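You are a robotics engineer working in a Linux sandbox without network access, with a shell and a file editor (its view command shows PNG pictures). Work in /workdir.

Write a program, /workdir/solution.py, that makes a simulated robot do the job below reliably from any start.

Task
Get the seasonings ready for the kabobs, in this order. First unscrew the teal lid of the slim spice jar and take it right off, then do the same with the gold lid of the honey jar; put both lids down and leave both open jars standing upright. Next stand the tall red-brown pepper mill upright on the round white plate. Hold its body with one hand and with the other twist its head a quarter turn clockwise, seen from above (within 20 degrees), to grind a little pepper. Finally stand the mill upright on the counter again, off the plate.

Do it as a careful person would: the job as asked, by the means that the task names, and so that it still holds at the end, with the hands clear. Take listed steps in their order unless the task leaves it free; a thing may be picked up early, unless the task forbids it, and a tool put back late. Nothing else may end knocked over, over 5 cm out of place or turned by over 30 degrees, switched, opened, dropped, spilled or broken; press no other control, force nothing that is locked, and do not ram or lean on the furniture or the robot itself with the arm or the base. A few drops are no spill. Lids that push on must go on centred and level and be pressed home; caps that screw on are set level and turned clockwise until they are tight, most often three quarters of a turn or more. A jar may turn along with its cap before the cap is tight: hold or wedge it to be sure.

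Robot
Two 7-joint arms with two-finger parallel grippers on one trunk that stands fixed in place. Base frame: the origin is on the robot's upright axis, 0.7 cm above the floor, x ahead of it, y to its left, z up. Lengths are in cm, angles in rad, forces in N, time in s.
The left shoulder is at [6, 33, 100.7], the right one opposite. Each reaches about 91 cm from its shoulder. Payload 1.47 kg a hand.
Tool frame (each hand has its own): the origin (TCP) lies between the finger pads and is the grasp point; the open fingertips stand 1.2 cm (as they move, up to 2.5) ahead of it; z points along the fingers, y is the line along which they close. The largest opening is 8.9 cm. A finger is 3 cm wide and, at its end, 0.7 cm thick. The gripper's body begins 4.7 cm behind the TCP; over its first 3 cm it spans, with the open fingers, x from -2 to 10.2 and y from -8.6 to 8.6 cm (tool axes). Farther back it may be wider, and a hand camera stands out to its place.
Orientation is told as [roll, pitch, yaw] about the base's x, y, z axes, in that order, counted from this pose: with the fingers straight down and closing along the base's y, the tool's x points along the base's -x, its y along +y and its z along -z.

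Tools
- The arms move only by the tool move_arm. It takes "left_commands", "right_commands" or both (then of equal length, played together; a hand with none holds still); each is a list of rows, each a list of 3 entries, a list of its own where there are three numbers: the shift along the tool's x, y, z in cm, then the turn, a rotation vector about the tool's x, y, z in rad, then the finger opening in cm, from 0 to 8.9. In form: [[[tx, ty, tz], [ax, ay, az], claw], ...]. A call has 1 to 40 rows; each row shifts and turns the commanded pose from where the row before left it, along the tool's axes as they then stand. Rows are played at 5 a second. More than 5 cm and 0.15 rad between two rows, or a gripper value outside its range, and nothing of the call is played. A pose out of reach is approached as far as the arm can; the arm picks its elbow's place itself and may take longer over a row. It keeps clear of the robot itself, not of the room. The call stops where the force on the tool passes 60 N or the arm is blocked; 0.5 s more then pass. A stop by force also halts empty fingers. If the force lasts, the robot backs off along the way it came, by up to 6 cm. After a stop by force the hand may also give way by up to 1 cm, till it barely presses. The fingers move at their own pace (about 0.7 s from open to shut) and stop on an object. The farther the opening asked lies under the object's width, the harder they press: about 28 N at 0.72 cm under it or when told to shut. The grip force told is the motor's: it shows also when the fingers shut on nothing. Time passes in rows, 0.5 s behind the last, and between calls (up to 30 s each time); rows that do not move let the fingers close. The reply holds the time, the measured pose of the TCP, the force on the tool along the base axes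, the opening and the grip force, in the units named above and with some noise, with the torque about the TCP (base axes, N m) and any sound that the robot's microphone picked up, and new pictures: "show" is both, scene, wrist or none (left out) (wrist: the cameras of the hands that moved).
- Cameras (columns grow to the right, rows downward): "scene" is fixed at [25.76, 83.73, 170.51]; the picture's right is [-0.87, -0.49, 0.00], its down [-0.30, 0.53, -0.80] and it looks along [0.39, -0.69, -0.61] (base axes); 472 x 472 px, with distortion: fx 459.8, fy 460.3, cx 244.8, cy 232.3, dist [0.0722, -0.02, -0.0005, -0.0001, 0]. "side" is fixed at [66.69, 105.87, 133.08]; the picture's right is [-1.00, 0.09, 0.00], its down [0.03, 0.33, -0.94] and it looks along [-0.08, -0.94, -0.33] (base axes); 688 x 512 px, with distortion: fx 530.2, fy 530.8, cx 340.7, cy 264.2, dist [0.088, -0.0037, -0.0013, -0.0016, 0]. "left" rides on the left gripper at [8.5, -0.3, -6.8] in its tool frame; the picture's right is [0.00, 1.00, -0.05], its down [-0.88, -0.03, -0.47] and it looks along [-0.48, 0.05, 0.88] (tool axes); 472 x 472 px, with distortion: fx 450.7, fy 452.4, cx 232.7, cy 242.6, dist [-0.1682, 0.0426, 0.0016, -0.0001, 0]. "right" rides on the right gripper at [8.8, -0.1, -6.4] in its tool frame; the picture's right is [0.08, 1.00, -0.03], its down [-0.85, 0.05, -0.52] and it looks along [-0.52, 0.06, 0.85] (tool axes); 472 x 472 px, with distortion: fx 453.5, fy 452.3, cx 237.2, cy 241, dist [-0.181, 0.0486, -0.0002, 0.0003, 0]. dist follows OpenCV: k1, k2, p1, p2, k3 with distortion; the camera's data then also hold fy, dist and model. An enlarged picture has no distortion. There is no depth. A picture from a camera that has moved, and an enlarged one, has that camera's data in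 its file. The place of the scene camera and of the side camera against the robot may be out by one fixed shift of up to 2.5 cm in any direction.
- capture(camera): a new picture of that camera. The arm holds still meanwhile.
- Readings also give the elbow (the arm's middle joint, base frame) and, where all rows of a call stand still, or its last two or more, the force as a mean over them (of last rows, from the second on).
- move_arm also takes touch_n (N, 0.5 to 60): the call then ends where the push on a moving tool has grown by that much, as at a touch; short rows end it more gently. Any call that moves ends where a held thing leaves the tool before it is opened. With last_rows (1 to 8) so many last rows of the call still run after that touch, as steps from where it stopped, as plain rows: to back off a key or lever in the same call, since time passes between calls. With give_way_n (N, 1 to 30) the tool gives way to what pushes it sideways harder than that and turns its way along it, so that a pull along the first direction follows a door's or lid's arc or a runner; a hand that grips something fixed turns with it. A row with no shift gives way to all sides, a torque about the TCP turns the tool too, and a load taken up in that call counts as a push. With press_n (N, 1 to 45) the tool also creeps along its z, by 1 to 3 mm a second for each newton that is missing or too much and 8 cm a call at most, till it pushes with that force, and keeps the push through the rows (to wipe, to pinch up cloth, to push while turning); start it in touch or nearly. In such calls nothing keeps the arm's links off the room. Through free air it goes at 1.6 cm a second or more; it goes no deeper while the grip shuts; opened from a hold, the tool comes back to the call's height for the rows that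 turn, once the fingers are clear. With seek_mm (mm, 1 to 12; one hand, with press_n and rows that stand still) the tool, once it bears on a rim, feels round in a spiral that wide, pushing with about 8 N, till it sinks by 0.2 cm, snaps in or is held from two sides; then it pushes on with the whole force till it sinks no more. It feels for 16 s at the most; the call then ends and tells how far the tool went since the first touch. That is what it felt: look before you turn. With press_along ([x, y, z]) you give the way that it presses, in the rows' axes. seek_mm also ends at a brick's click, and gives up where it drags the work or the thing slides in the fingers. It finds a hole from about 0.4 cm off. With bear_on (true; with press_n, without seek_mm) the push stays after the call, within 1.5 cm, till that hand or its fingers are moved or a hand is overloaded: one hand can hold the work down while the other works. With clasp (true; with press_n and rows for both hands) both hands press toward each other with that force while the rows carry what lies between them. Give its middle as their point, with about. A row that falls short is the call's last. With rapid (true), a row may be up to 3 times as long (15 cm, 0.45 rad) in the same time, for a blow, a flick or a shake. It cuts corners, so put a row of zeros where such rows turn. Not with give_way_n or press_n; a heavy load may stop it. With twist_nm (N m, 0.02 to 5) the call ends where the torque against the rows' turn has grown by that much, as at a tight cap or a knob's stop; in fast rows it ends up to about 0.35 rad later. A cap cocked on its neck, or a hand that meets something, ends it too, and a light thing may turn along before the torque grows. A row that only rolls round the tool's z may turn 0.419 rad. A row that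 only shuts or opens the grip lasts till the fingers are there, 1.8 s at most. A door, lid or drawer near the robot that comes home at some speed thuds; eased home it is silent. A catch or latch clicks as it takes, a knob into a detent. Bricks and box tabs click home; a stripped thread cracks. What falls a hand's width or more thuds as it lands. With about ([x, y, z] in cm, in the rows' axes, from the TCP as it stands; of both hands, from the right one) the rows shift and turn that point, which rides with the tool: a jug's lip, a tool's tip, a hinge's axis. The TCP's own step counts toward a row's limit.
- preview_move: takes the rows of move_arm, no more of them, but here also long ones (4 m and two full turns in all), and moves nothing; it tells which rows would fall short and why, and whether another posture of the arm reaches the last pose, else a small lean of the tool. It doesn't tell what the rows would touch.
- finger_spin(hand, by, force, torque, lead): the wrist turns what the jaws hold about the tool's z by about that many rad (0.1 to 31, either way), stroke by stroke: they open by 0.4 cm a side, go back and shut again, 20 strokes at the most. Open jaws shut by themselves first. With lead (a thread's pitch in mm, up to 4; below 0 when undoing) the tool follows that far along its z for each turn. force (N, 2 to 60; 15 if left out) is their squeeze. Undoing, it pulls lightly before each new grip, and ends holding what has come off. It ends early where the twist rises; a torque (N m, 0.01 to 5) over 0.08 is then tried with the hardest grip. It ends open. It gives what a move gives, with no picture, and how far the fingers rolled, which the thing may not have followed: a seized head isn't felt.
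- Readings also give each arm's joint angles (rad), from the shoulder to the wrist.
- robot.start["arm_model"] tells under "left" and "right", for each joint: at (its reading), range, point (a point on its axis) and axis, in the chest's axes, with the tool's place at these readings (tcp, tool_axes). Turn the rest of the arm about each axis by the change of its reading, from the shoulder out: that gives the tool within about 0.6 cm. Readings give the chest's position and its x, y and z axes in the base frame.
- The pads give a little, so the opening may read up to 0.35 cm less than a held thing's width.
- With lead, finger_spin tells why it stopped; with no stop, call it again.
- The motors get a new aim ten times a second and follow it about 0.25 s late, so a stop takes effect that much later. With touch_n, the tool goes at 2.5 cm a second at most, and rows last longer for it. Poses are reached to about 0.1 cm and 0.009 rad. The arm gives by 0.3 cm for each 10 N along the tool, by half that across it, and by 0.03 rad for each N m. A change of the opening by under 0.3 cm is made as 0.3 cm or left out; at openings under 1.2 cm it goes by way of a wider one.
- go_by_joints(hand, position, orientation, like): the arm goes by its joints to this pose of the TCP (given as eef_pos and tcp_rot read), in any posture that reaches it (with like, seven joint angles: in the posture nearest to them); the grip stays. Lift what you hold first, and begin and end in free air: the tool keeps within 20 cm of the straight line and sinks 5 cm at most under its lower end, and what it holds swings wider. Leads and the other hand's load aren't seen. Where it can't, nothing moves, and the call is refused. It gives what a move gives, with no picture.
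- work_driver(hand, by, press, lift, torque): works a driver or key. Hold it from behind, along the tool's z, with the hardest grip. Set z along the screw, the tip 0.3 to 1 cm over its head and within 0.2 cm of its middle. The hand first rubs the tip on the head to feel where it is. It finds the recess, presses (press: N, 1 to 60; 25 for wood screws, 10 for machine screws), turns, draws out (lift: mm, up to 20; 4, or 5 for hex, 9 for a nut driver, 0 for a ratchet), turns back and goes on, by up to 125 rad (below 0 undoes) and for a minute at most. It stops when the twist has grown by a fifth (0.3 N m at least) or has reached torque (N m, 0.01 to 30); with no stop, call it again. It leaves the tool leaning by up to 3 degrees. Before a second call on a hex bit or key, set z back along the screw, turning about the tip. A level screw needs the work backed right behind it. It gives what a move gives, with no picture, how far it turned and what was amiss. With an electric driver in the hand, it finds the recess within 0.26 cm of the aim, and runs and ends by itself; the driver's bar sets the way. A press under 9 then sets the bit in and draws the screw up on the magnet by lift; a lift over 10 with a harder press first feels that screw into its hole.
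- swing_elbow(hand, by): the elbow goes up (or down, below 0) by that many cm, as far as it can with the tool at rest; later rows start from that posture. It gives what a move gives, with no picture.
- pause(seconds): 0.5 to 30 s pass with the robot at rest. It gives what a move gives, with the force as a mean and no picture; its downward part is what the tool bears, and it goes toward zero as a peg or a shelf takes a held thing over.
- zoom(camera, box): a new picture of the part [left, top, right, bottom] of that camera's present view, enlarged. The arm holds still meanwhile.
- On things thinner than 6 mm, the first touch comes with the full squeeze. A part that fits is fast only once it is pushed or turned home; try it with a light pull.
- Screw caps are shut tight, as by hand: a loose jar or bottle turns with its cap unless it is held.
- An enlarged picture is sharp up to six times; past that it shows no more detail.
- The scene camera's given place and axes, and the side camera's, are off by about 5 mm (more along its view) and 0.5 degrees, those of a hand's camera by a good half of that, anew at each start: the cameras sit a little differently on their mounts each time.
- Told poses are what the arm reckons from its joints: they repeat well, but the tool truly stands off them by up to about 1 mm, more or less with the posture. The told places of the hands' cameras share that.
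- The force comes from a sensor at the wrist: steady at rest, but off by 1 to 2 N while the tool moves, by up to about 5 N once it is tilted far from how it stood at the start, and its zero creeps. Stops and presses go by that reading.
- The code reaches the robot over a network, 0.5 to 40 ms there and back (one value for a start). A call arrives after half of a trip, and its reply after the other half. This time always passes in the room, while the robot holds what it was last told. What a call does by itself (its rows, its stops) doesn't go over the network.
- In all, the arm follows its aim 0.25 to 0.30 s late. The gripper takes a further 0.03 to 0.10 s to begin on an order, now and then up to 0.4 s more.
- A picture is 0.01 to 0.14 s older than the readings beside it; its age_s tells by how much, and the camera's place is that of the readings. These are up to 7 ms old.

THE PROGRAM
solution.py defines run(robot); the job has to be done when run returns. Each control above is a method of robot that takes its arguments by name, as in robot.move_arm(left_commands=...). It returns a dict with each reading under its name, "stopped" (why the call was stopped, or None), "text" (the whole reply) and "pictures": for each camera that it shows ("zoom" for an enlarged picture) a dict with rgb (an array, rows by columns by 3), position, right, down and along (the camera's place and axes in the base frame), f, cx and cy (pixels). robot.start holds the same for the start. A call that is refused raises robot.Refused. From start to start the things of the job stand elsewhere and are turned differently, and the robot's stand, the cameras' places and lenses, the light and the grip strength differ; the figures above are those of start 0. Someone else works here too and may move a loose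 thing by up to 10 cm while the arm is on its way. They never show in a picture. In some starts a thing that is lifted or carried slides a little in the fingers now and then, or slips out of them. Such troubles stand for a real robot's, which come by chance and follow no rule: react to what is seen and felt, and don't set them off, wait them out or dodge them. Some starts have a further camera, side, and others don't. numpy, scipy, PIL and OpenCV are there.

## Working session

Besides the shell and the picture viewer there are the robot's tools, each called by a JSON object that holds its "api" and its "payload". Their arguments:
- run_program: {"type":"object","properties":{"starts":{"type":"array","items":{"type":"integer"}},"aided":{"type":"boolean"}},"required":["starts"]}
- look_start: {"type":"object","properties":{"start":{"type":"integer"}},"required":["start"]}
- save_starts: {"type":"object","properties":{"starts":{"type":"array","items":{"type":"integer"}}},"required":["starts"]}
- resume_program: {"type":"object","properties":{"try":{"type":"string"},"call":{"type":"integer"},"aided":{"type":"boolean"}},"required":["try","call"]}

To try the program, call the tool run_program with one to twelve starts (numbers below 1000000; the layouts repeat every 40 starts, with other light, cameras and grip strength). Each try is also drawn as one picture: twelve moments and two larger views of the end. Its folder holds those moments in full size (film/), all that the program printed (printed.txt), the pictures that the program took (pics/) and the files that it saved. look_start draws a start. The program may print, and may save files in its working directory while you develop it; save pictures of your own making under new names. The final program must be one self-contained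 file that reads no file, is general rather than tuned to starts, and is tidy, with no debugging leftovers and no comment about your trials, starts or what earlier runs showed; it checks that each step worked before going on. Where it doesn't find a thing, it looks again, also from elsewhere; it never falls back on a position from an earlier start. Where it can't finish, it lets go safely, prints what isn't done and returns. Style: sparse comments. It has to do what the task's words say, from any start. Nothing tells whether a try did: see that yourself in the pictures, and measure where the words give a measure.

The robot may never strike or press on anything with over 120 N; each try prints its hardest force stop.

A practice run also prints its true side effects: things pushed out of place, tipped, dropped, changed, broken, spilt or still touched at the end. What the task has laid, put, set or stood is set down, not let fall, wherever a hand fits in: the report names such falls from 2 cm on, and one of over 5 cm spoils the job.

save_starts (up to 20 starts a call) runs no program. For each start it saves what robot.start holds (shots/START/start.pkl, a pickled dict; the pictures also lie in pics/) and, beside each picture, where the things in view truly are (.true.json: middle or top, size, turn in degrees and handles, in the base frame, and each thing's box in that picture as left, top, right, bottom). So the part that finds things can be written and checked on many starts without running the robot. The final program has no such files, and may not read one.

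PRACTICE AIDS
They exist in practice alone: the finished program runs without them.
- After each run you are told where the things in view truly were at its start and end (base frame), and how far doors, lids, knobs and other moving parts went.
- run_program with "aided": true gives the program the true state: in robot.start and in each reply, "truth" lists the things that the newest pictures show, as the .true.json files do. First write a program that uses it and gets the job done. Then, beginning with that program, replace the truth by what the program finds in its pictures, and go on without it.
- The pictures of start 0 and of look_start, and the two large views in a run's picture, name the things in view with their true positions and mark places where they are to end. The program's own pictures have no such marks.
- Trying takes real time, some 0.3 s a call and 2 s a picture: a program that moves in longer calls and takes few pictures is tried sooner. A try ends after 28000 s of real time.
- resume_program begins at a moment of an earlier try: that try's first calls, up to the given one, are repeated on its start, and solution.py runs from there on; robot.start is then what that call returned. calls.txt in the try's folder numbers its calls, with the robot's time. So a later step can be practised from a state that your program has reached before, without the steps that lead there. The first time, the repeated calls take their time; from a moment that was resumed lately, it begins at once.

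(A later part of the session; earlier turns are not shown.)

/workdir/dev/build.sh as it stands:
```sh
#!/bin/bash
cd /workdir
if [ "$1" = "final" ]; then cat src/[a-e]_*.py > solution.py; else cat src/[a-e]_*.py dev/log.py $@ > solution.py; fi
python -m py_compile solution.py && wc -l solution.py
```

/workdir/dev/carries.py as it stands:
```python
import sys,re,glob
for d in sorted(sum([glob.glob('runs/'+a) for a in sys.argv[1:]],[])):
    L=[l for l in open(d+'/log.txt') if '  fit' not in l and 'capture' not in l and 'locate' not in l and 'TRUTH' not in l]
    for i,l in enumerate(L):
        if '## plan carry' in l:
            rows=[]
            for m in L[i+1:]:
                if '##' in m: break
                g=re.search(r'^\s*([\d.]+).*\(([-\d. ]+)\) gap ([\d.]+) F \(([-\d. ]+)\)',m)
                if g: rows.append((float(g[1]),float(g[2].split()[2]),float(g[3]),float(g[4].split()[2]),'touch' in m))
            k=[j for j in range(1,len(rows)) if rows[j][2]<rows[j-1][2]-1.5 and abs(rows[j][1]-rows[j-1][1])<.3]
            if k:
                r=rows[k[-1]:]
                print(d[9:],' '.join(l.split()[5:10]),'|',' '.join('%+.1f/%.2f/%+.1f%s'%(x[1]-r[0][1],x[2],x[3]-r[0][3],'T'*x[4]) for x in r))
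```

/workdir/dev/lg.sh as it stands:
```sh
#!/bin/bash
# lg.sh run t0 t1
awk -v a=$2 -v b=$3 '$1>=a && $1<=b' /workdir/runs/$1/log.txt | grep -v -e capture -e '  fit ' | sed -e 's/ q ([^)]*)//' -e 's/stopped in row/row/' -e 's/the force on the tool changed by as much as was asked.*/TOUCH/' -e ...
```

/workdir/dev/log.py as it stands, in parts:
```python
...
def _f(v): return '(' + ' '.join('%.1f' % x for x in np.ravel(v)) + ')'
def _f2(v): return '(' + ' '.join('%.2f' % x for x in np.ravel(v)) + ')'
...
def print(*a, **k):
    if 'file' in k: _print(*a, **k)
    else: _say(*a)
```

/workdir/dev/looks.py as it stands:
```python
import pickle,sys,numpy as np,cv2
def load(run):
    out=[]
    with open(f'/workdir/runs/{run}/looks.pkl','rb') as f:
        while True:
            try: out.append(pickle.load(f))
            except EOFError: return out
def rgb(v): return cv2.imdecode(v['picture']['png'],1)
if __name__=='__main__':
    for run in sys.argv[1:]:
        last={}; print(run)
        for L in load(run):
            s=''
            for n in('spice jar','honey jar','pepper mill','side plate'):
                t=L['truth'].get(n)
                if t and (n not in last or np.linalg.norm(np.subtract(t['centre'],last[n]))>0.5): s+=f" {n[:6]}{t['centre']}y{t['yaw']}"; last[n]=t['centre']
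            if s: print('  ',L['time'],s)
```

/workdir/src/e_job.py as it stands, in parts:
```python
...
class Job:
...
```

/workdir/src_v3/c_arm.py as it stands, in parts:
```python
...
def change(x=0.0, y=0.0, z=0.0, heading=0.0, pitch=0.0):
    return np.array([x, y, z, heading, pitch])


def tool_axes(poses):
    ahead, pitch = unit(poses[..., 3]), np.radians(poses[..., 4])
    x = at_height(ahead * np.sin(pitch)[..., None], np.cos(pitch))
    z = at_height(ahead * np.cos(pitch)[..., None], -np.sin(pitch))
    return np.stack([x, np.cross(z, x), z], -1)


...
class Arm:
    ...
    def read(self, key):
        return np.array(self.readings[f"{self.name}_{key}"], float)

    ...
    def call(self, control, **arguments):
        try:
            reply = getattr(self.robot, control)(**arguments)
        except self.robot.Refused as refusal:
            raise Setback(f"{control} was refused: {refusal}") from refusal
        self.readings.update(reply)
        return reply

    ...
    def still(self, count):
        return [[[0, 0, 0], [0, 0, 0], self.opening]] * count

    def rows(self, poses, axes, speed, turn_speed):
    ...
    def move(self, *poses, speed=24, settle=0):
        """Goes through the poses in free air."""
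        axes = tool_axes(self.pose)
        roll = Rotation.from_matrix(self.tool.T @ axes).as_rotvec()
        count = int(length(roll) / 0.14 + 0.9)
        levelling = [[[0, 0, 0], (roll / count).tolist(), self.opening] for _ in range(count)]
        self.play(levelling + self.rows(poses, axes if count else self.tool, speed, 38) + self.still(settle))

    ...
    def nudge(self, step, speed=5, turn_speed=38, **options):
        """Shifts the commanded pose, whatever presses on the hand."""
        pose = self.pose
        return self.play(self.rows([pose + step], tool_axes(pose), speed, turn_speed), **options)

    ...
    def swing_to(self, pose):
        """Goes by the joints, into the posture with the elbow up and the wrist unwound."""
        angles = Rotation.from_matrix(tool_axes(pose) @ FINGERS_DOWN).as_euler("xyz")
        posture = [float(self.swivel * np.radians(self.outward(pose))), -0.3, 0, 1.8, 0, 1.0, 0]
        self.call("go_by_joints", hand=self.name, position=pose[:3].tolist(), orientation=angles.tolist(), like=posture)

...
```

```bash
cd /workdir && export OMP_NUM_THREADS=1 OPENBLAS_NUM_THREADS=1 && cat > dev/track.py <<'EOF'
import sys,glob,numpy as np
sys.path.insert(0,'dev')
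from looks import load
n=sys.argv[1]
for d in sorted(sum([glob.glob('runs/'+a) for a in sys.argv[2:]],[])):
    last=None; out=[]
    for L in load(d[5:]):
        if n in L['truth']:
            p=np.array(L['truth'][n]['centre'])
            if last is None or np.linalg.norm(p-last)>0.5: out.append('%d:(%.1f %.1f)'%(L['time'],p[0],p[1])); last=p
    print(d[5:],*out)
EOF
python dev/track.py 'side plate' '009_*' '013_*' 016_start37 017_start88; dev/lg.sh 016_start37 283 322 150 | grep -v locate
```

```text
009_start1 38:(57.7 42.1) 250:(59.7 28.3) 334:(59.7 30.8) 355:(58.0 41.7)
009_start2 33:(64.6 32.3) 276:(67.1 18.5) 380:(64.5 33.4)
009_start25 33:(68.9 55.8) 256:(65.6 23.4) 303:(68.3 35.7) 381:(69.3 56.4)
009_start3 35:(64.8 49.4) 241:(67.9 21.1) 381:(64.7 52.2) 397:(69.2 48.4) 412:(64.6 49.4)
009_start4 34:(67.2 44.9) 230:(63.5 25.7) 371:(67.8 45.8)
009_start5 35:(58.7 36.1)
009_start6 33:(53.2 56.1) 252:(59.3 20.6) 344:(71.8 2.5) 423:(51.4 61.8) 439:(53.6 55.5)
009_start9 32:(69.6 -14.6)
013_start1 42:(57.7 42.1) 301:(60.9 29.5) 429:(58.2 49.0) 476:(58.1 41.8)
013_start25 43:(68.9 55.8) 326:(65.9 26.3) 543:(69.0 55.0)
013_start3 45:(64.8 49.4) 343:(67.8 25.7) 477:(65.0 49.4)
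013_start6 43:(53.2 56.1) 340:(60.6 23.1) 500:(53.4 56.5)
016_start37 42:(60.7 57.1) 298:(60.1 32.5) 322:(59.9 31.8) 455:(61.0 56.4)
017_start88 43:(64.2 41.8) 339:(64.1 33.9) 357:(64.4 29.8) 483:(64.0 36.5) 498:(64.0 39.2)
 283.3 #157 l 4  (60.45 56.99 95.62 12.18 60.21) gap 4.96 F (-0.8 -0.3 0.5) T (0.04 -0.07 0.00)  
 285.8 #158 l 13 touch3 (60.54 57.04 93.98 12.24 60.21) gap 4.96 F (-0.9 -0.4 1.1) T (0.06 -0.04 0.03) row 10 (left hand): TOUCH
 293.0 #160 l 29 press15 (59.94 32.63 93.95 12.27 59.17) gap 5.04 F (-1.1 1.5 15.1) T (0.25 0.04 0.01)  
 294.7 #161 l 2  (59.59 32.62 95.76 12.30 60.09) gap 5.56 F (-0.5 -0.6 0.4) T (0.09 -0.04 0.04)  
 296.8 #162 l 8  (59.56 32.60 120.07 12.18 60.21) gap 5.56 F (-0.3 -0.3 0.3) T (0.05 -0.02 0.01)  
 298.8 #163 l 7  (47.72 33.22 126.24 -0.32 46.80) gap 8.83 F (-1.0 -0.2 0.5) T (0.04 -0.06 0.03)  
 298.8 ## plan slide c26 plate left h3.3 p60 0 (59.9 32.6) (59.5 32.4) cpu 4
 304.7 #165 l 7  (41.67 21.12 126.30 -19.27 46.97) gap 8.83 F (-0.9 -0.4 0.7) T (0.07 -0.03 0.07)  
 304.7 ## plan slide c23 plate left h3.3 p60 0 (59.9 32.6) (59.5 32.4) cpu 4
 311.7 #167 l 12  (59.99 32.59 103.11 -0.43 59.92) gap 5.04 F (-0.7 0.0 0.1) T (0.01 -0.09 0.00)  
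 313.1 #169 l 4  (59.85 32.64 95.63 -0.43 59.81) gap 5.04 F (-0.8 -0.4 0.5) T (0.05 -0.06 0.04)  
 315.6 #170 l 13 touch3 (59.89 32.59 93.97 -0.49 59.92) gap 5.04 F (-0.2 -0.4 0.9) T (0.04 -0.05 0.05) row 10 (left hand): TOUCH
 317.8 #172 l 5 press15 (59.78 32.47 93.94 -0.47 59.00) gap 4.92 F (-1.0 0.3 15.2) T (0.18 -0.06 -0.02)  
 318.8 #173 l 2  (59.43 32.46 95.75 -0.55 59.98) gap 5.56 F (-0.6 -0.4 0.2) T (0.07 -0.08 0.02)  
 320.9 #174 l 8  (59.41 32.47 120.12 -0.55 60.09) gap 5.56 F (-0.7 -0.4 0.3) T (0.05 -0.07 0.03)  
```

```bash
cd /workdir && for r in runs/017_*; do echo $r; grep -B12 "press_n" $r/log.txt | grep "plan slide\|press_n\|touch_n" | sed 's/q (.*//' | cut -c1-170; done; python dev/track.py 'side plate' '017_*'
```

```text
runs/017_start100
 317.8 #176 l move 13 {'touch_n': 3} (68.81 42.40 94.16 0.89 44.22) gap 5.01 F (-0.4 1.3 1.6) T (-0.15 0.04 -0.13) 
 322.9 #178 l move 22 {'press_n': 15} (66.03 25.61 94.15 1.01 42.90) gap 5.04 F (0.3 2.2 15.8) T (-0.05 -0.08 -0.17) 
 468.3 #257 l move 13 {'touch_n': 3} (66.31 25.61 94.15 1.12 43.88) gap 5.01 F (-0.6 1.3 1.5) T (-0.14 0.03 -0.16) 
 471.7 #259 l move 22 {'press_n': 15} (67.84 34.39 94.09 1.36 41.99) gap 5.08 F (-1.4 1.9 16.7) T (-0.22 -0.04 -0.11) 
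 486.7 #269 l move 13 {'touch_n': 3} (67.57 34.22 94.14 4.85 44.11) gap 5.01 F (-0.9 1.5 1.5) T (-0.16 0.04 -0.15) 
 488.7 #271 l move 13 {'press_n': 15} (68.20 36.68 94.11 4.98 42.79) gap 5.04 F (-1.0 0.6 13.9) T (-0.20 -0.03 -0.14) 
 502.9 #281 l move 13 {'touch_n': 3} (68.08 36.78 94.15 6.03 43.93) gap 5.01 F (-1.2 1.1 2.3) T (-0.20 -0.01 -0.19) 
 505.5 #283 l move 10 {'press_n': 15} (69.12 42.47 94.09 5.99 42.62) gap 5.04 F (-0.5 0.5 15.7) T (-0.18 -0.05 -0.21) 
runs/017_start88
 330.4 #193 l move 13 {'touch_n': 3} (64.29 41.84 95.40 1.18 43.88) gap 5.00 F (0.1 -0.2 0.9) T (-0.01 -0.03 0.03) 
 333.7 #195 l move 20 {'press_n': 15} (64.32 33.67 95.33 0.77 42.27) gap 5.08 F (-0.2 0.2 13.6) T (0.16 -0.17 0.01) 
 349.2 #205 l move 13 {'touch_n': 3} (64.20 33.87 95.38 -2.90 43.99) gap 5.00 F (-0.3 -0.6 0.6) T (0.01 -0.04 0.06) 
 351.7 #207 l move 12 {'press_n': 15} (64.33 29.91 95.33 -3.02 42.33) gap 5.04 F (-1.3 0.4 14.6) T (0.03 -0.10 0.01) 
 474.4 #268 l move 13 {'touch_n': 3} (64.26 29.91 95.42 3.01 43.93) gap 4.96 F (-0.8 -0.4 0.6) T (0.05 -0.15 0.03) 
 477.3 #270 l move 16 {'press_n': 15} (64.58 36.32 95.32 3.09 41.99) gap 5.04 F (0.5 -1.1 14.4) T (-0.12 -0.28 0.01) 
 483.5 ## plan slide c13 plate left h3.2 p44 0 (64.0 36.5) (64.2 41.8) cpu 0
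 490.4 #278 l move 13 {'touch_n': 3} (64.07 36.46 95.38 5.99 43.99) gap 4.96 F (-0.8 -0.3 0.4) T (0.06 -0.18 0.02) 
 492.8 #280 l move 10 {'press_n': 15} (64.54 39.39 95.32 6.28 41.70) gap 5.04 F (0.4 -0.6 15.8) T (-0.09 -0.31 0.08) 
runs/017_start90
 290.6 #160 l move 13 {'touch_n': 3} (57.20 52.97 95.27 10.41 43.88) gap 4.96 F (0.1 -0.4 1.0) T (0.02 0.11 0.05) 
 296.3 #162 l move 25 {'press_n': 15} (57.87 32.47 95.24 10.70 43.59) gap 5.06 F (0.1 4.1 12.2) T (0.11 0.05 0.05) 
 411.1 #222 l move 13 {'touch_n': 3} (57.99 32.66 95.28 10.75 43.88) gap 4.96 F (-0.2 -0.3 1.4) T (0.01 0.10 0.06) 
 417.7 #224 l move 25 {'press_n': 15} (57.28 52.91 95.27 10.81 42.96) gap 4.64 F (-2.6 -1.5 18.3) T (-0.06 0.02 0.11) 
runs/017_start93
runs/017_start94
 299.5 #174 l move 13 {'touch_n': 3} (58.74 47.44 94.12 4.56 43.99) gap 4.99 F (1.5 0.1 -0.1) T (0.02 0.06 0.01) 
 305.2 #176 l move 25 {'press_n': 15} (63.59 27.86 94.10 4.76 43.07) gap 5.08 F (0.2 1.7 15.4) T (0.19 0.00 -0.01) 
 467.2 #261 l move 13 {'touch_n': 3} (63.51 27.83 94.12 4.99 44.11) gap 4.99 F (1.0 -0.1 0.3) T (0.04 0.09 0.02) 
 472.9 #263 l move 25 {'press_n': 15} (59.08 47.30 94.04 4.56 42.73) gap 5.08 F (1.1 -3.1 17.7) T (-0.05 -0.03 -0.02) 
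runs/017_start95
 275.9 #166 l move 13 {'touch_n': 3} (63.02 40.79 94.31 0.71 43.70) gap 4.96 F (-0.2 -0.1 0.6) T (0.03 0.01 0.04) 
 280.3 #168 l move 19 {'press_n': 15} (63.88 26.72 94.26 0.50 42.39) gap 5.04 F (0.6 -0.1 16.8) T (0.20 -0.12 -0.10) 
 394.4 #228 l move 13 {'touch_n': 3} (63.92 26.74 94.27 0.89 43.99) gap 5.00 F (0.4 0.0 0.4) T (-0.01 0.00 0.00) 
 398.9 #230 l move 19 {'press_n': 15} (63.36 40.82 94.22 0.78 43.13) gap 5.04 F (0.9 -1.2 13.4) T (-0.12 -0.15 0.05) 
runs/017_start96
 325.6 #189 l move 13 {'touch_n': 3} (64.39 58.41 93.81 11.24 43.82) gap 4.99 F (0.7 0.7 0.3) T (-0.03 0.02 -0.06) 
 332.8 #191 l move 33 {'press_n': 15} (61.20 30.08 93.75 11.25 43.19) gap 5.05 F (-0.2 1.5 15.8) T (0.24 -0.02 -0.02) 
 458.0 #252 l move 13 {'touch_n': 3} (60.97 30.17 93.82 11.21 44.05) gap 4.99 F (1.0 0.3 0.6) T (-0.05 0.08 -0.01) 
 465.3 #254 l move 33 {'press_n': 15} (64.40 58.19 93.80 11.17 43.07) gap 5.08 F (-0.3 -1.9 14.9) T (-0.28 -0.02 -0.07) 
runs/017_start97
 254.5 #145 l move 13 {'touch_n': 3} (63.28 40.54 94.60 0.62 43.99) gap 5.02 F (0.3 0.0 0.7) T (-0.03 -0.02 0.00) 
 259.0 #147 l move 19 {'press_n': 15} (64.38 26.72 94.54 1.03 42.90) gap 5.09 F (-0.4 3.8 14.4) T (0.24 -0.11 0.00) 
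 451.1 #249 l move 13 {'touch_n': 3} (64.32 27.03 94.58 0.66 43.88) gap 5.02 F (-0.2 -0.2 0.5) T (0.00 -0.02 0.02) 
 456.3 #251 l move 18 {'press_n': 15} (63.54 40.62 94.52 0.85 42.39) gap 5.09 F (0.0 0.5 16.8) T (-0.06 -0.12 0.02) 
runs/017_start99
017_start100 43:(68.7 42.4) 327:(66.0 25.4) 477:(67.4 34.2) 493:(68.0 36.8) 510:(69.0 42.3)
017_start88 43:(64.2 41.8) 339:(64.1 33.9) 357:(64.4 29.8) 483:(64.0 36.5) 498:(64.0 39.2)
017_start90 42:(57.4 53.0) 301:(58.0 32.6) 424:(57.5 51.7)
017_start93 42:(60.7 26.3)
017_start94 43:(58.9 47.6) 310:(63.7 27.6) 478:(59.0 47.5)
017_start95 43:(63.0 40.9) 285:(63.9 26.9) 403:(63.4 40.9)
017_start96 42:(64.3 58.4) 338:(61.0 30.3) 470:(64.4 58.2)
017_start97 41:(63.3 40.6) 264:(64.3 27.1) 461:(63.4 40.0)
017_start99 42:(61.3 24.0)
```

```bash
cd /workdir && cat dev/e9.py | head -40; cat > dev/e11.py <<'EOF'

def run(robot):
    import pickle
    S = pickle.load(open('/workdir/shots/8/start.pkl', 'rb'))
    for k in ('arm_model', 'chest position'): robot.start.setdefault(k, S[k])
    robot.start['pictures'] = {**S['pictures'], **robot.start.get('pictures', {})}
    J = Job(robot); arm = J.arms[0]
    pose = arm.pose
    drag = arm.rows([pose + change(0, -15.5)], tool_axes(pose), 5, 38)
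    r = arm.call('move_arm', left_commands=arm.still(4) + drag, press_n=15, press_along=(-tool_axes(pose)[2]).tolist())
    print(r['text'][:900]); print(arm.pose)
EOF
dev/build.sh dev/e11.py
```

```text
def resumed(robot, name):
    robot.start.setdefault("arm_model", {"left": {"point": [[6, 33, 0]], "axis": [[0, 0, 1]]}, "right": {"point": [[6, -33, 0]], "axis": [[0, 0, 1]]}})
    rd = dict(robot.start)
    robot.start["pictures"] = robot.capture(camera=name)["pictures"]
    return Arm(robot, rd, name)

def run(robot):
    a = resumed(robot, "left"); a.opening = 5
    def look(tag):
        r = robot.capture(camera="scene")
        t = [t for t in r["truth"] if t["name"] == "side plate"]
        print(tag, _f(a.pose), a.read("finger_gap"), _f(a.read("wrist_force")), t and (t[0]["centre"], t[0]["tilt"], t[0]["yaw"]))
    look("touch")
    pose = a.pose
    drag = a.rows([pose + change(-3.1, 12.6)], tool_axes(pose), 5, 38)
    a.play(a.still(4) + drag, press_n=15, press_along=(-tool_axes(pose)[2]).tolist()); look("dragged"); robot.capture(camera="left")
    a.play(a.still(2)); look("waited")
    a.opening += 0.6
    a.nudge(change(z=3), speed=10); look("lifted")
    a.play(a.still(5)); look("later")
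1511 solution.py
```

{"api": "resume_program", "payload": {"try": "017_start88", "call": 194, "aided": true}}

```text
start 88: the program ran to its end; ended at 336 s after 1 calls; force stops 0; side effects: plate was pushed out of place; plate is still touched; picture: runs/018_start88/film.png
truly, at the start (base frame, cm): spice jar middle [71.8, 9.7, 97.2], turned -170.0 degrees; honey jar middle [68.0, -7.5, 97.0], turned 169.0 degrees; pepper mill middle [59.3, -15.4, 102.0], turned -137.0 degrees; side plate middle [64.2, 41.8, 93.2], turned -81.0 degrees; head of the pepper mill middle [59.3, -15.4, 113.3], turned to -0.0 degrees (shut 0.0, open 360.0); long counter top [87.9, -3.7, 92.2], turned -2.0 degrees
truly, at the end (base frame, cm): spice jar middle [72.1, 9.6, 97.2], turned -169.0 degrees; honey jar middle [68.1, -7.7, 97.0], turned 173.0 degrees; pepper mill middle [59.3, -15.4, 102.0], turned -137.0 degrees; side plate middle [63.3, 24.6, 93.2], turned -86.0 degrees; head of the pepper mill middle [59.3, -15.4, 113.3], turned to -0.0 degrees (shut 0.0, open 360.0); long counter top [87.9, -3.7, 92.2], turned -2.0 degrees; lid middle [59.7, 10.7, 92.9], turned 153.0 degrees; zucchini strip middle [83.0, 11.4, 93.4], turned 78.0 degrees; lid middle [71.5, 2.9, 93.1], turned 10.0 degrees; zucchini strip middle [88.7, 8.5, 93.4], turned 83.0 degrees; zucchini tray middle [91.6, 9.5, 93.1], turned -5.0 degrees; spare baking sheet middle [94.2, 39.4, 93.4], turned -2.0 degrees; zucchini strip middle [94.5, 10.5, 93.4], turned 88.0 degrees; baking drawer middle [71.9, -2.4, 77.4], slid to 0.0 (shut 0.0, open 36.0); zucchini strip middle [99.7, 7.6, 93.4], turned 93.0 degrees
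truly, parts that move: head of the pepper mill turns from 0 (shut) to 360 (open) degrees: -0 at the start, -0 to -0 on the way, -0 at the end; kitchen scale tare button slides from 0 (shut) to 2 (open) mm: -0 at the start, -0 to -0 on the way, -0 at the end; baking drawer slides from 0 (shut) to 360 (open) mm: 0 at the start, 0 to 0 on the way, 0 at the end; cutlery drawer slides from 0 (shut) to 360 (open) mm: 0 at the start, 0 to 0 on the way, 0 at the end; foil drawer slides from 0 (shut) to 360 (open) mm: 65.5 at the start, 65.5 to 65.5 on the way, 65.5 at the end
336 time: 335.7
left_eef_pos: [64.63, 26.38, 94.5]
left_tcp_rot: [0.009, 0.826, -3.11]
left_wrist_force: [0.0, 1.2, 17.3]
left_torque: [-0.08, -0.01, 0.12]
left_finger_gap: 9.11
left_grip_force: 4.2
left_joint angles: [3.068, -0.162, -3.081, 2.154, -1.567, 0.012, 1.573]
left_elbow: [15.9, 33.4, 128.8]
right_eef_pos: [43.23, -54.5, 128.32]
right_tcp_rot: [0.007, 0.663, 2.621]
right_wrist_force: [0.0, 0.3, -0.2]
right_torque: [-0.04, -0.03, -0.03]
right_finger_gap: 8.88
right_grip_force: 0.0
right_joint angles: [-0.476, -0.527, -0.026, 1.895, -0.033, 1.108, 0.021]
right_elbow: [-3.08, -28.41, 128.69]
left joints allow a turn about the tool's z of: [1.745, -4.538]
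chest position: [-0.01, -0.02, 100.7]
chest axes: [[1.0, 0.0, 0.0004], [0.0, 1.0, 0.0002], [-0.0004, -0.0002, 1.0]]
336 [64.63       26.38       94.5         1.4309929  42.67199839]
```

```bash
cd /workdir && grep -E "#(18[4-9]|19[0-9]|20[0-9]) l " runs/017_start88/log.txt | sed 's/gap.*q (/q (/' | cut -c1-130; echo; grep -E "#(2[4-8][0-9]) l " runs/017_start100/log.txt | sed 's/gap.*q (/q (/' | cut -c1-130; echo; grep -h press_n runs/017_*/log.txt runs/016_*/log.txt | sed 's/.*15} //;s/gap.*q (/q (/'
```

```text
 315.1 #184 l move 1  (67.65 -7.26 96.85 -48.32 24.91) q (2.9 -0.9 -2.0 1.8 0.7 -0.4 -1.4)  
 317.6 #185 l move 9  (58.60 2.91 122.05 -48.40 24.97) q (1.4 -0.3 -0.8 2.0 0.6 0.2 -0.9)  
 319.5 #186 l move 7  (58.21 -1.37 128.46 -33.49 46.97) q (1.1 0.1 -0.6 1.4 0.1 0.9 -0.0)  
 323.7 #188 l move 13  (52.65 39.88 128.35 8.64 47.31) q (0.7 -0.6 -0.5 1.9 -0.6 1.1 0.4)  
 326.4 #190 l move 10  (64.25 41.83 104.47 1.19 43.88) q (1.2 -0.2 -1.3 2.2 -0.2 0.1 0.0)  
 328.0 #192 l move 4  (64.23 41.78 96.98 1.15 43.88) q (1.9 -0.2 -2.1 2.3 -0.2 -0.1 -0.0)  
 330.4 #193 l move 13 {'touch_n': 3} (64.29 41.84 95.40 1.18 43.88) q (2.1 -0.2 -2.3 2.3 -0.2 -0.1 -0.0) stopped in row 9 (left ha
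 333.7 #195 l move 20 {'press_n': 15} (64.32 33.67 95.33 0.77 42.27) q (3.1 -0.1 -3.0 2.4 0.1 -0.2 -0.1)  
 334.8 #196 l move 2  (64.10 33.54 97.09 0.68 43.70) q (3.0 -0.1 -3.0 2.4 0.1 -0.1 -0.1)  
 337.1 #197 l move 8  (64.20 33.15 121.71 1.19 43.87) q (2.4 0.2 -2.5 1.9 0.2 0.6 -0.1)  
 339.1 #198 l move 7  (52.75 33.35 128.43 0.65 46.97) q (2.5 0.5 -2.7 1.9 0.4 1.0 -0.3)  
 342.2 #200 l move 9  (61.15 13.36 128.61 -19.19 46.97) q (2.4 0.1 -2.2 1.5 0.2 0.9 -0.1)  
 345.3 #202 l move 12  (64.18 33.88 104.37 -2.90 43.99) q (2.4 0.1 -2.4 2.3 0.5 0.2 -0.5)  
 346.8 #204 l move 4  (64.16 33.87 96.97 -2.97 43.88) q (2.4 -0.1 -2.4 2.4 0.3 -0.1 -0.4)  
 349.2 #205 l move 13 {'touch_n': 3} (64.20 33.87 95.38 -2.90 43.99) q (2.5 -0.1 -2.5 2.4 0.3 -0.1 -0.3) stopped in row 10 (left h
 351.7 #207 l move 12 {'press_n': 15} (64.33 29.91 95.33 -3.02 42.33) q (3.1 -0.1 -2.9 2.4 0.4 -0.2 -0.4)  
 353.0 #208 l move 2  (64.33 29.92 95.32 -3.02 42.33) q (3.1 -0.1 -2.9 2.4 0.4 -0.2 -0.4)  
 354.1 #209 l move 8  (64.31 30.01 96.50 -3.08 42.10) q (3.1 -0.1 -2.9 2.4 0.4 -0.2 -0.4)  

 456.1 #249 l move 7  (59.95 55.15 127.56 21.84 46.97) q (-1.0 -0.1 0.5 1.6 0.1 0.9 -0.1)  
 458.7 #251 l move 10  (54.44 27.23 127.51 -7.23 47.20) q (-0.7 -0.5 0.5 1.9 0.5 1.0 -0.3)  
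 464.8 #254 l move 10  (66.30 25.71 103.08 1.18 43.71) q (-1.7 -0.1 1.8 2.2 -0.2 0.1 0.3)  
 466.2 #256 l move 4  (66.23 25.59 95.41 1.12 43.88) q (-2.2 -0.2 2.4 2.3 0.1 -0.1 0.1)  
 468.3 #257 l move 13 {'touch_n': 3} (66.31 25.61 94.15 1.12 43.88) q (-2.3 -0.3 2.5 2.3 0.1 -0.1 0.1) stopped in row 8 (left hand
 471.7 #259 l move 22 {'press_n': 15} (67.84 34.39 94.09 1.36 41.99) q (-3.1 -0.2 3.0 2.3 -0.2 -0.2 0.2)  
 473.0 #260 l move 2  (67.91 34.39 94.01 1.20 41.98) q (-3.1 -0.2 3.0 2.3 -0.3 -0.2 0.3)  
 473.9 #261 l move 8  (67.64 34.26 94.05 1.39 42.62) q (-3.1 -0.2 2.9 2.2 -0.8 -0.2 0.7)  
 477.4 #262 l move 12  (56.34 34.50 127.02 1.30 47.49) q (-2.5 0.4 2.6 1.9 -0.4 0.9 0.3)  
 479.9 #264 l move 9  (59.92 55.14 127.53 22.01 47.20) q (-2.5 0.2 2.2 1.6 -0.2 0.9 0.1)  
 482.9 #266 l move 12  (67.37 34.22 102.92 4.90 43.88) q (-2.4 -0.1 2.4 2.2 -0.1 0.1 0.2)  
 484.5 #268 l move 4  (67.50 34.21 95.48 4.85 44.11) q (-2.7 -0.2 2.7 2.3 0.2 -0.1 -0.1)  
 486.7 #269 l move 13 {'touch_n': 3} (67.57 34.22 94.14 4.85 44.11) q (-2.8 -0.2 2.8 2.3 0.3 -0.1 -0.1) stopped in row 9 (left han
 488.7 #271 l move 13 {'press_n': 15} (68.20 36.68 94.11 4.98 42.79) q (-3.1 -0.2 3.1 2.2 0.2 -0.2 -0.1)  
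 489.6 #272 l move 2  (67.97 36.85 95.85 4.95 44.22) q (-3.0 -0.2 3.0 2.2 0.2 -0.1 -0.1)  
 491.8 #273 l move 8  (67.91 36.69 120.32 4.95 44.22) q (-2.4 0.1 2.3 1.8 -0.1 0.6 0.1)  
 493.7 #274 l move 7  (56.46 36.40 127.53 3.34 46.80) q (-2.4 0.4 2.6 1.8 -0.4 1.0 0.3)  
 496.0 #276 l move 8  (59.97 55.11 127.56 22.04 47.09) q (-2.5 0.2 2.2 1.6 -0.2 0.9 0.1)  
 499.0 #278 l move 12  (67.98 36.82 103.00 6.03 43.93) q (-2.4 -0.1 2.3 2.2 0.1 0.1 -0.0)  
 500.6 #280 l move 4  (68.04 36.79 95.45 6.03 43.93) q (-2.8 -0.2 2.8 2.2 0.5 -0.1 -0.4)  
 502.9 #281 l move 13 {'touch_n': 3} (68.08 36.78 94.15 6.03 43.93) q (-2.9 -0.3 2.9 2.2 0.8 -0.1 -0.7) stopped in row 9 (left han
 505.5 #283 l move 10 {'press_n': 15} (69.12 42.47 94.09 5.99 42.62) q (-3.1 -0.3 3.1 2.0 1.3 -0.1 -1.2)  
 506.6 #284 l move 2  (68.92 42.44 95.65 5.93 44.11) q (-2.8 -0.3 2.8 2.1 1.1 0.0 -1.0)  
 508.7 #285 l move 8  (68.88 42.52 120.37 5.82 44.11) q (-2.1 -0.0 1.9 1.7 0.1 0.6 -0.1)  
 510.6 #286 l move 7  (57.41 41.10 127.59 8.79 46.80) q (-2.3 0.4 2.5 1.8 -0.5 1.0 0.3)  
 513.5 #288 l move 11  (48.44 12.56 127.56 -26.10 46.80) q (-2.1 0.5 2.7 1.9 -0.4 1.0 0.3)  

(66.03 25.61 94.15 1.01 42.90) q (0.8 0.3 -0.6 2.2 0.9 -0.2 -0.6)  
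(67.84 34.39 94.09 1.36 41.99) q (-3.1 -0.2 3.0 2.3 -0.2 -0.2 0.2)  
(68.20 36.68 94.11 4.98 42.79) q (-3.1 -0.2 3.1 2.2 0.2 -0.2 -0.1)  
(69.12 42.47 94.09 5.99 42.62) q (-3.1 -0.3 3.1 2.0 1.3 -0.1 -1.2)  
(64.32 33.67 95.33 0.77 42.27) q (3.1 -0.1 -3.0 2.4 0.1 -0.2 -0.1)  
(64.33 29.91 95.33 -3.02 42.33) q (3.1 -0.1 -2.9 2.4 0.4 -0.2 -0.4)  
(64.58 36.32 95.32 3.09 41.99) q (-3.1 -0.1 2.9 2.4 -0.5 -0.2 0.4)  
(64.54 39.39 95.32 6.28 41.70) q (-3.1 -0.1 2.9 2.4 -0.4 -0.2 0.4)  
(57.87 32.47 95.24 10.70 43.59) q (0.8 0.1 -0.5 2.3 1.7 -0.3 -1.3)  
(57.28 52.91 95.27 10.81 42.96) q (-0.8 0.1 0.1 2.2 -1.7 -0.3 1.4)  
(63.59 27.86 94.10 4.76 43.07) q (0.7 0.3 -0.5 1.9 2.4 -0.2 -2.1)  
(59.08 47.30 94.04 4.56 42.73) q (-3.1 -0.2 2.5 2.3 -1.4 -0.4 1.1)  
(63.88 26.72 94.26 0.50 42.39) q (3.1 -0.2 -2.7 2.2 1.4 -0.3 -1.2)  
(63.36 40.82 94.22 0.78 43.13) q (-1.0 0.2 0.7 2.2 -1.6 -0.1 1.2)  
(61.20 30.08 93.75 11.25 43.19) q (1.1 0.3 -0.8 2.0 2.4 -0.2 -2.0)  
(64.40 58.19 93.80 11.17 43.07) q (-0.6 0.4 -0.1 1.7 -2.1 -0.4 1.9)  
(64.38 26.72 94.54 1.03 42.90) q (0.3 0.2 0.1 2.1 1.7 -0.3 -1.5)  
(63.54 40.62 94.52 0.85 42.39) q (-3.1 -0.2 2.7 2.2 -1.5 -0.3 1.3)  
(62.49 27.89 93.87 8.86 59.52) q (1.3 0.2 -1.2 2.2 0.2 0.3 0.2)  
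(65.08 56.12 93.89 8.69 58.89) q (-0.8 0.3 0.5 2.0 0.0 0.3 -0.3)  
(69.09 -17.28 95.56 -37.06 46.23) q (0.8 0.8 -0.2 1.3 0.3 0.3 -0.1)  
(70.90 -12.73 95.58 -36.88 46.46) q (0.3 0.8 0.4 1.3 -0.5 0.3 0.3)  
(64.29 26.44 94.85 -0.40 58.89) q (-0.2 0.1 0.4 2.2 -0.3 0.3 0.4)  
(66.87 39.44 94.82 -0.20 59.12) q (-1.0 0.3 0.9 2.1 -0.5 0.4 0.2)  
(64.77 26.61 95.05 1.84 59.40) q (0.8 0.7 -1.2 1.5 -2.2 -0.9 2.7)  
(64.64 43.09 95.01 2.38 59.12) q (0.6 0.2 -0.8 2.1 0.6 0.4 -0.6)  
(59.94 32.63 93.95 12.27 59.17) q (0.2 0.0 -0.2 2.3 -0.4 0.3 0.6)  
(59.78 32.47 93.94 -0.47 59.00) q (0.3 -0.0 -0.3 2.4 0.0 0.2 -0.0)  
(60.80 57.11 93.94 11.66 59.12) q (-0.2 0.2 -0.2 2.1 0.4 0.4 -0.6)  
(61.06 31.08 94.05 4.33 59.40) q (2.4 -0.6 -2.0 1.8 2.1 -0.8 -2.2)  
(61.11 42.82 94.31 4.21 58.83) q (-0.5 0.1 0.3 2.3 0.1 0.3 -0.2)  
```

```bash
cd /workdir && cat > dev/res.py <<'EOF'

def resumed(robot, layout):
    import pickle
    S = pickle.load(open('/workdir/shots/%d/start.pkl' % layout, 'rb'))
    for k in ('arm_model', 'chest position'): robot.start.setdefault(k, S[k])
    robot.start['pictures'] = {n: robot.capture(camera=n)['pictures'][n] for n in ('left', 'right')}
    J = Job(robot)
    for a in J.arms: a.opening = min(8.9, float(a.read('finger_gap')))
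    return J
def show(tag, arm, r=None):
    extra = [l for l in (r or arm.readings)['text'].split('\n') if not l.startswith(('left_', 'right_', 'chest', 'time', 'left joints', 'right joints'))]
    print(tag, _f(arm.pose), 'q', _f2(arm.read('joint angles')), 'el', _f(arm.read('elbow')), ' | '.join(extra)[:400])
EOF
cat > dev/e11.py <<'EOF'

def run(robot):
    J = resumed(robot, 20); arm = J.arms[0]; show('start', arm)
    pose = arm.pose
    rows = arm.rows([pose + change(z=3)], tool_axes(pose), 10, 38)
    print(robot.preview_move(left_commands=rows)['text'][:600])
    arm.nudge(change(z=3), speed=10); show('lift', arm)
    arm.call('swing_elbow', hand='left', by=10); show('elbow up', arm)
    arm.call('swing_elbow', hand='left', by=-2); show('elbow down', arm)
    arm.move(pose + change(z=26)); show('up', arm)
    arm.call('swing_elbow', hand='left', by=10); show('elbow up', arm)
    arm.move(pose + change(z=34)); show('up', arm)
    arm.swing_to(pose + change(z=34)); show('swing', arm)
    arm.move(pose + change(z=9)); show('down', arm)
    arm.move(pose + change(z=3)); show('down', arm)
    arm.move(pose + change(z=30)); show('up', arm)
    arm.move(pose + change(x=-15, y=-15, z=34)); show('back', arm)
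    arm.move(pose + change(z=26)); show('hover', arm)
    arm.call('swing_elbow', hand='left', by=10); show('elbow up', arm)
    arm.move(pose + change(z=9)); show('down', arm)
    arm.move(pose + change(z=3)); show('down', arm)
    arm.move(pose + change(z=30)); show('up', arm)
EOF
dev/build.sh dev/res.py dev/e11.py
```

```text
1534 solution.py
```

{"api": "resume_program", "payload": {"try": "017_start100", "call": 259, "aided": true}}

```text
start 100: the program ran to its end; ended at 496 s after 19 calls; force stops 0; side effects: plate was pushed out of place; picture: runs/019_start100/film.png
truly, at the start (base frame, cm): spice jar middle [58.7, 7.1, 95.9], turned 93.0 degrees; honey jar middle [67.6, -3.6, 95.7], turned -113.0 degrees; pepper mill middle [66.0, -35.0, 100.7], turned -122.0 degrees; side plate middle [68.7, 42.4, 91.9], turned -105.0 degrees; head of the pepper mill middle [66.0, -35.0, 112.0], turned to -0.0 degrees (shut 0.0, open 360.0); long counter top [88.3, -1.9, 90.9], turned -2.0 degrees; lid middle [58.7, 7.1, 100.3], turned 93.0 degrees; lid middle [67.6, -3.6, 100.1], turned -113.0 degrees
truly, at the end (base frame, cm): spice jar middle [58.7, 7.1, 95.9], turned 97.0 degrees; honey jar middle [67.7, -3.7, 95.7], turned -116.0 degrees; pepper mill middle [70.9, 59.2, 100.7], turned -47.0 degrees; side plate middle [67.5, 34.3, 91.9], turned -104.0 degrees; head of the pepper mill middle [70.9, 59.2, 112.0], turned to 90.3 degrees (shut 0.0, open 360.0); long counter top [88.3, -1.9, 90.9], turned -2.0 degrees; lid middle [67.2, 8.0, 91.6], turned -143.0 degrees; zucchini strip middle [84.1, 13.0, 92.1], turned 83.0 degrees; spare baking sheet middle [94.5, 41.2, 92.1], turned -2.0 degrees
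truly, parts that move: head of the pepper mill turns from 0 (shut) to 360 (open) degrees: -0 at the start, -0 to 90.3 on the way, 90.3 at the end; baking drawer slides from 0 (shut) to 360 (open) mm: 0 at the start, 0 to 0 on the way, 0 at the end; pantry drawer slides from 0 (shut) to 360 (open) mm: 0 at the start, 0 to 0 on the way, 0 at the end; cutlery drawer slides from 0 (shut) to 360 (open) mm: 0 at the start, 0 to 0 on the way, 0 at the end; foil drawer slides from 0 (shut) to 360 (open) mm: 0 at the start, 0 to 0 on the way, 0 at the end
0 start (67.8 34.4 94.1 1.4 42.0) q (-3.09 -0.24 3.02 2.27 -0.22 -0.20 0.20) el (18.0 33.0 127.9) left hand out of reach, approached as far as the arm can: row 14 (row 14: joint 1 at its end (1 is at the shoulder); short by 0.5 cm and 0.0 rad)
0 left hand would fall short: row 1, 2 (row 1: joint 1 at its end (1 is at the shoulder); short by 1.6 cm and 0.017 rad; another posture of the arm reaches the last pose)
473 lift (67.9 34.4 94.1 1.2 42.1) q (-3.08 -0.24 2.96 2.24 -0.47 -0.20 0.43) el (18.1 33.1 127.9) left hand out of reach, approached as far as the arm can: row 1 (row 1: joint 1 at its end (1 is at the shoulder); short by 1.5 cm and 0.017 rad)
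473 elbow up (67.9 34.4 94.1 1.3 42.1) q (-3.08 -0.24 2.96 2.24 -0.47 -0.20 0.43) el (18.1 33.1 127.9) left hand out of reach, approached as far as the arm can: row 1
474 elbow down (67.9 34.4 94.1 1.3 42.1) q (-3.08 -0.24 2.96 2.24 -0.47 -0.20 0.43) el (18.1 33.1 127.9) 
477 up (68.1 34.2 118.7 1.2 43.5) q (-2.42 0.06 2.42 1.84 -0.09 0.54 0.06) el (9.9 34.2 130.2) 
478 elbow up (68.1 34.3 118.7 1.2 43.4) q (-2.42 0.06 2.42 1.84 -0.09 0.54 0.06) el (9.9 34.2 130.2) left hand out of reach, approached as far as the arm can: row 1
478 up (67.9 34.4 128.1 1.6 42.3) q (-2.35 0.03 2.34 1.55 -0.04 0.78 0.03) el (10.6 33.7 130.1) 
482 swing (67.9 34.4 128.0 1.6 42.2) q (-3.08 0.02 3.06 1.56 -0.01 0.77 0.01) el (10.5 33.1 130.1) 
484 down (67.9 34.3 103.2 1.0 41.5) q (-2.53 -0.08 2.54 2.19 0.27 0.04 -0.23) el (13.1 31.7 129.6) 
485 down (67.8 34.4 97.1 1.8 42.2) q (-2.75 -0.20 2.85 2.17 0.90 -0.07 -0.77) el (16.5 30.3 128.4) 
487 up (67.9 34.3 124.1 1.2 42.1) q (-2.03 0.11 2.07 1.71 -0.19 0.66 0.12) el (9.8 35.8 130.1) 
488 back (52.8 19.4 128.1 1.8 41.6) q (-2.21 0.47 2.78 1.91 -0.70 1.00 0.75) el (2.2 41.3 129.0) 
490 hover (67.9 34.2 120.0 1.0 42.6) q (-2.04 0.13 2.07 1.82 -0.23 0.56 0.14) el (9.6 36.2 130.1) 
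491 elbow up (67.9 34.2 120.0 1.0 42.5) q (-2.04 0.13 2.08 1.83 -0.23 0.56 0.15) el (9.5 36.2 130.1) left hand out of reach, approached as far as the arm can: row 1
492 down (67.9 34.4 103.1 1.7 41.8) q (-2.18 -0.12 2.19 2.17 0.48 0.07 -0.38) el (13.2 30.1 129.4) 
493 down (67.8 34.3 97.1 1.0 42.0) q (-2.65 -0.21 2.75 2.14 1.08 -0.05 -0.94) el (16.5 29.6 128.3) 
496 up (67.9 34.4 124.0 1.8 42.0) q (-1.33 -0.17 1.21 1.71 0.29 0.67 -0.18) el (10.0 28.7 129.9)
```

```bash
cd /workdir && cat > dev/slips.py <<'EOF'
import subprocess,sys,re
out=subprocess.run(['python','dev/carries.py']+sys.argv[1:],capture_output=True,text=True).stdout
n=0;last=None;k=0
for l in out.split('\n'):
    g=re.search(r'([+-][\d.]+)/([\d.]+)/[+-][\d.]+T',l)
    if not g: continue
    s=l.split()[0]; k=k+1 if s==last else 1; last=s
    n+=1; z=float(g[1])
    if min(abs(z),abs(z-.6),abs(z+.6) )>0.25 or ('mill' not in l and abs(z)>0.25): print(k,l[:150])
print(n,'carries')
EOF
python dev/slips.py '007_*'; python dev/slips.py '009_*'; python dev/slips.py '013_*' '016_*' '017_*'
```

```text
0 carries
4 start1 pepper mill left h11.5 p14 | +0.0/4.03/+0.0 +2.7/4.16/-3.1 +1.0/4.03/+6.8 +0.9/3.99/-0.2T +0.9/6.96/+0.2
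5 start25 pepper mill left h11.5 p14 | +0.0/3.96/+0.0 +1.5/4.00/-0.2 +3.2/4.00/-1.5 +1.5/4.00/+0.2T +1.5/6.97/+0.9
4 start6 pepper mill left h11.5 p14 | +0.0/4.04/+0.0 +2.6/4.04/-2.8 +2.1/4.20/+14.8 +2.1/4.20/-0.1T +2.1/7.25/+0.1 +22.9/7.25/+0.3 +23.8/8.88/+1.6 +23.8
36 carries
5 start25 pepper mill left h16.3 p25 | +0.0/4.32/+0.0 +4.2/4.32/-2.4 +4.2/4.32/-1.8 +1.1/4.32/+0.4T +1.1/7.36/+0.4 +13.4/7.36/+0.4 +19.6/8.83/+0.6
6 start94 honey jar left h4.6 p25 | +0.0/6.73/+0.0 +1.3/6.73/-4.5 +1.7/6.79/+0.6 +1.6/6.76/-2.1T +1.6/8.87/-0.3 +25.2/8.87/-0.3 +32.2/8.87/-0.4
1 start96 spice jar left h4.6 p25 | +0.0/4.29/+0.0 +1.3/4.29/-1.4 +1.5/4.29/+1.5 +1.5/4.29/+1.1T +1.5/7.31/-0.1 +25.4/7.31/+0.4 +31.5/8.87/-0.1
130 carries
```

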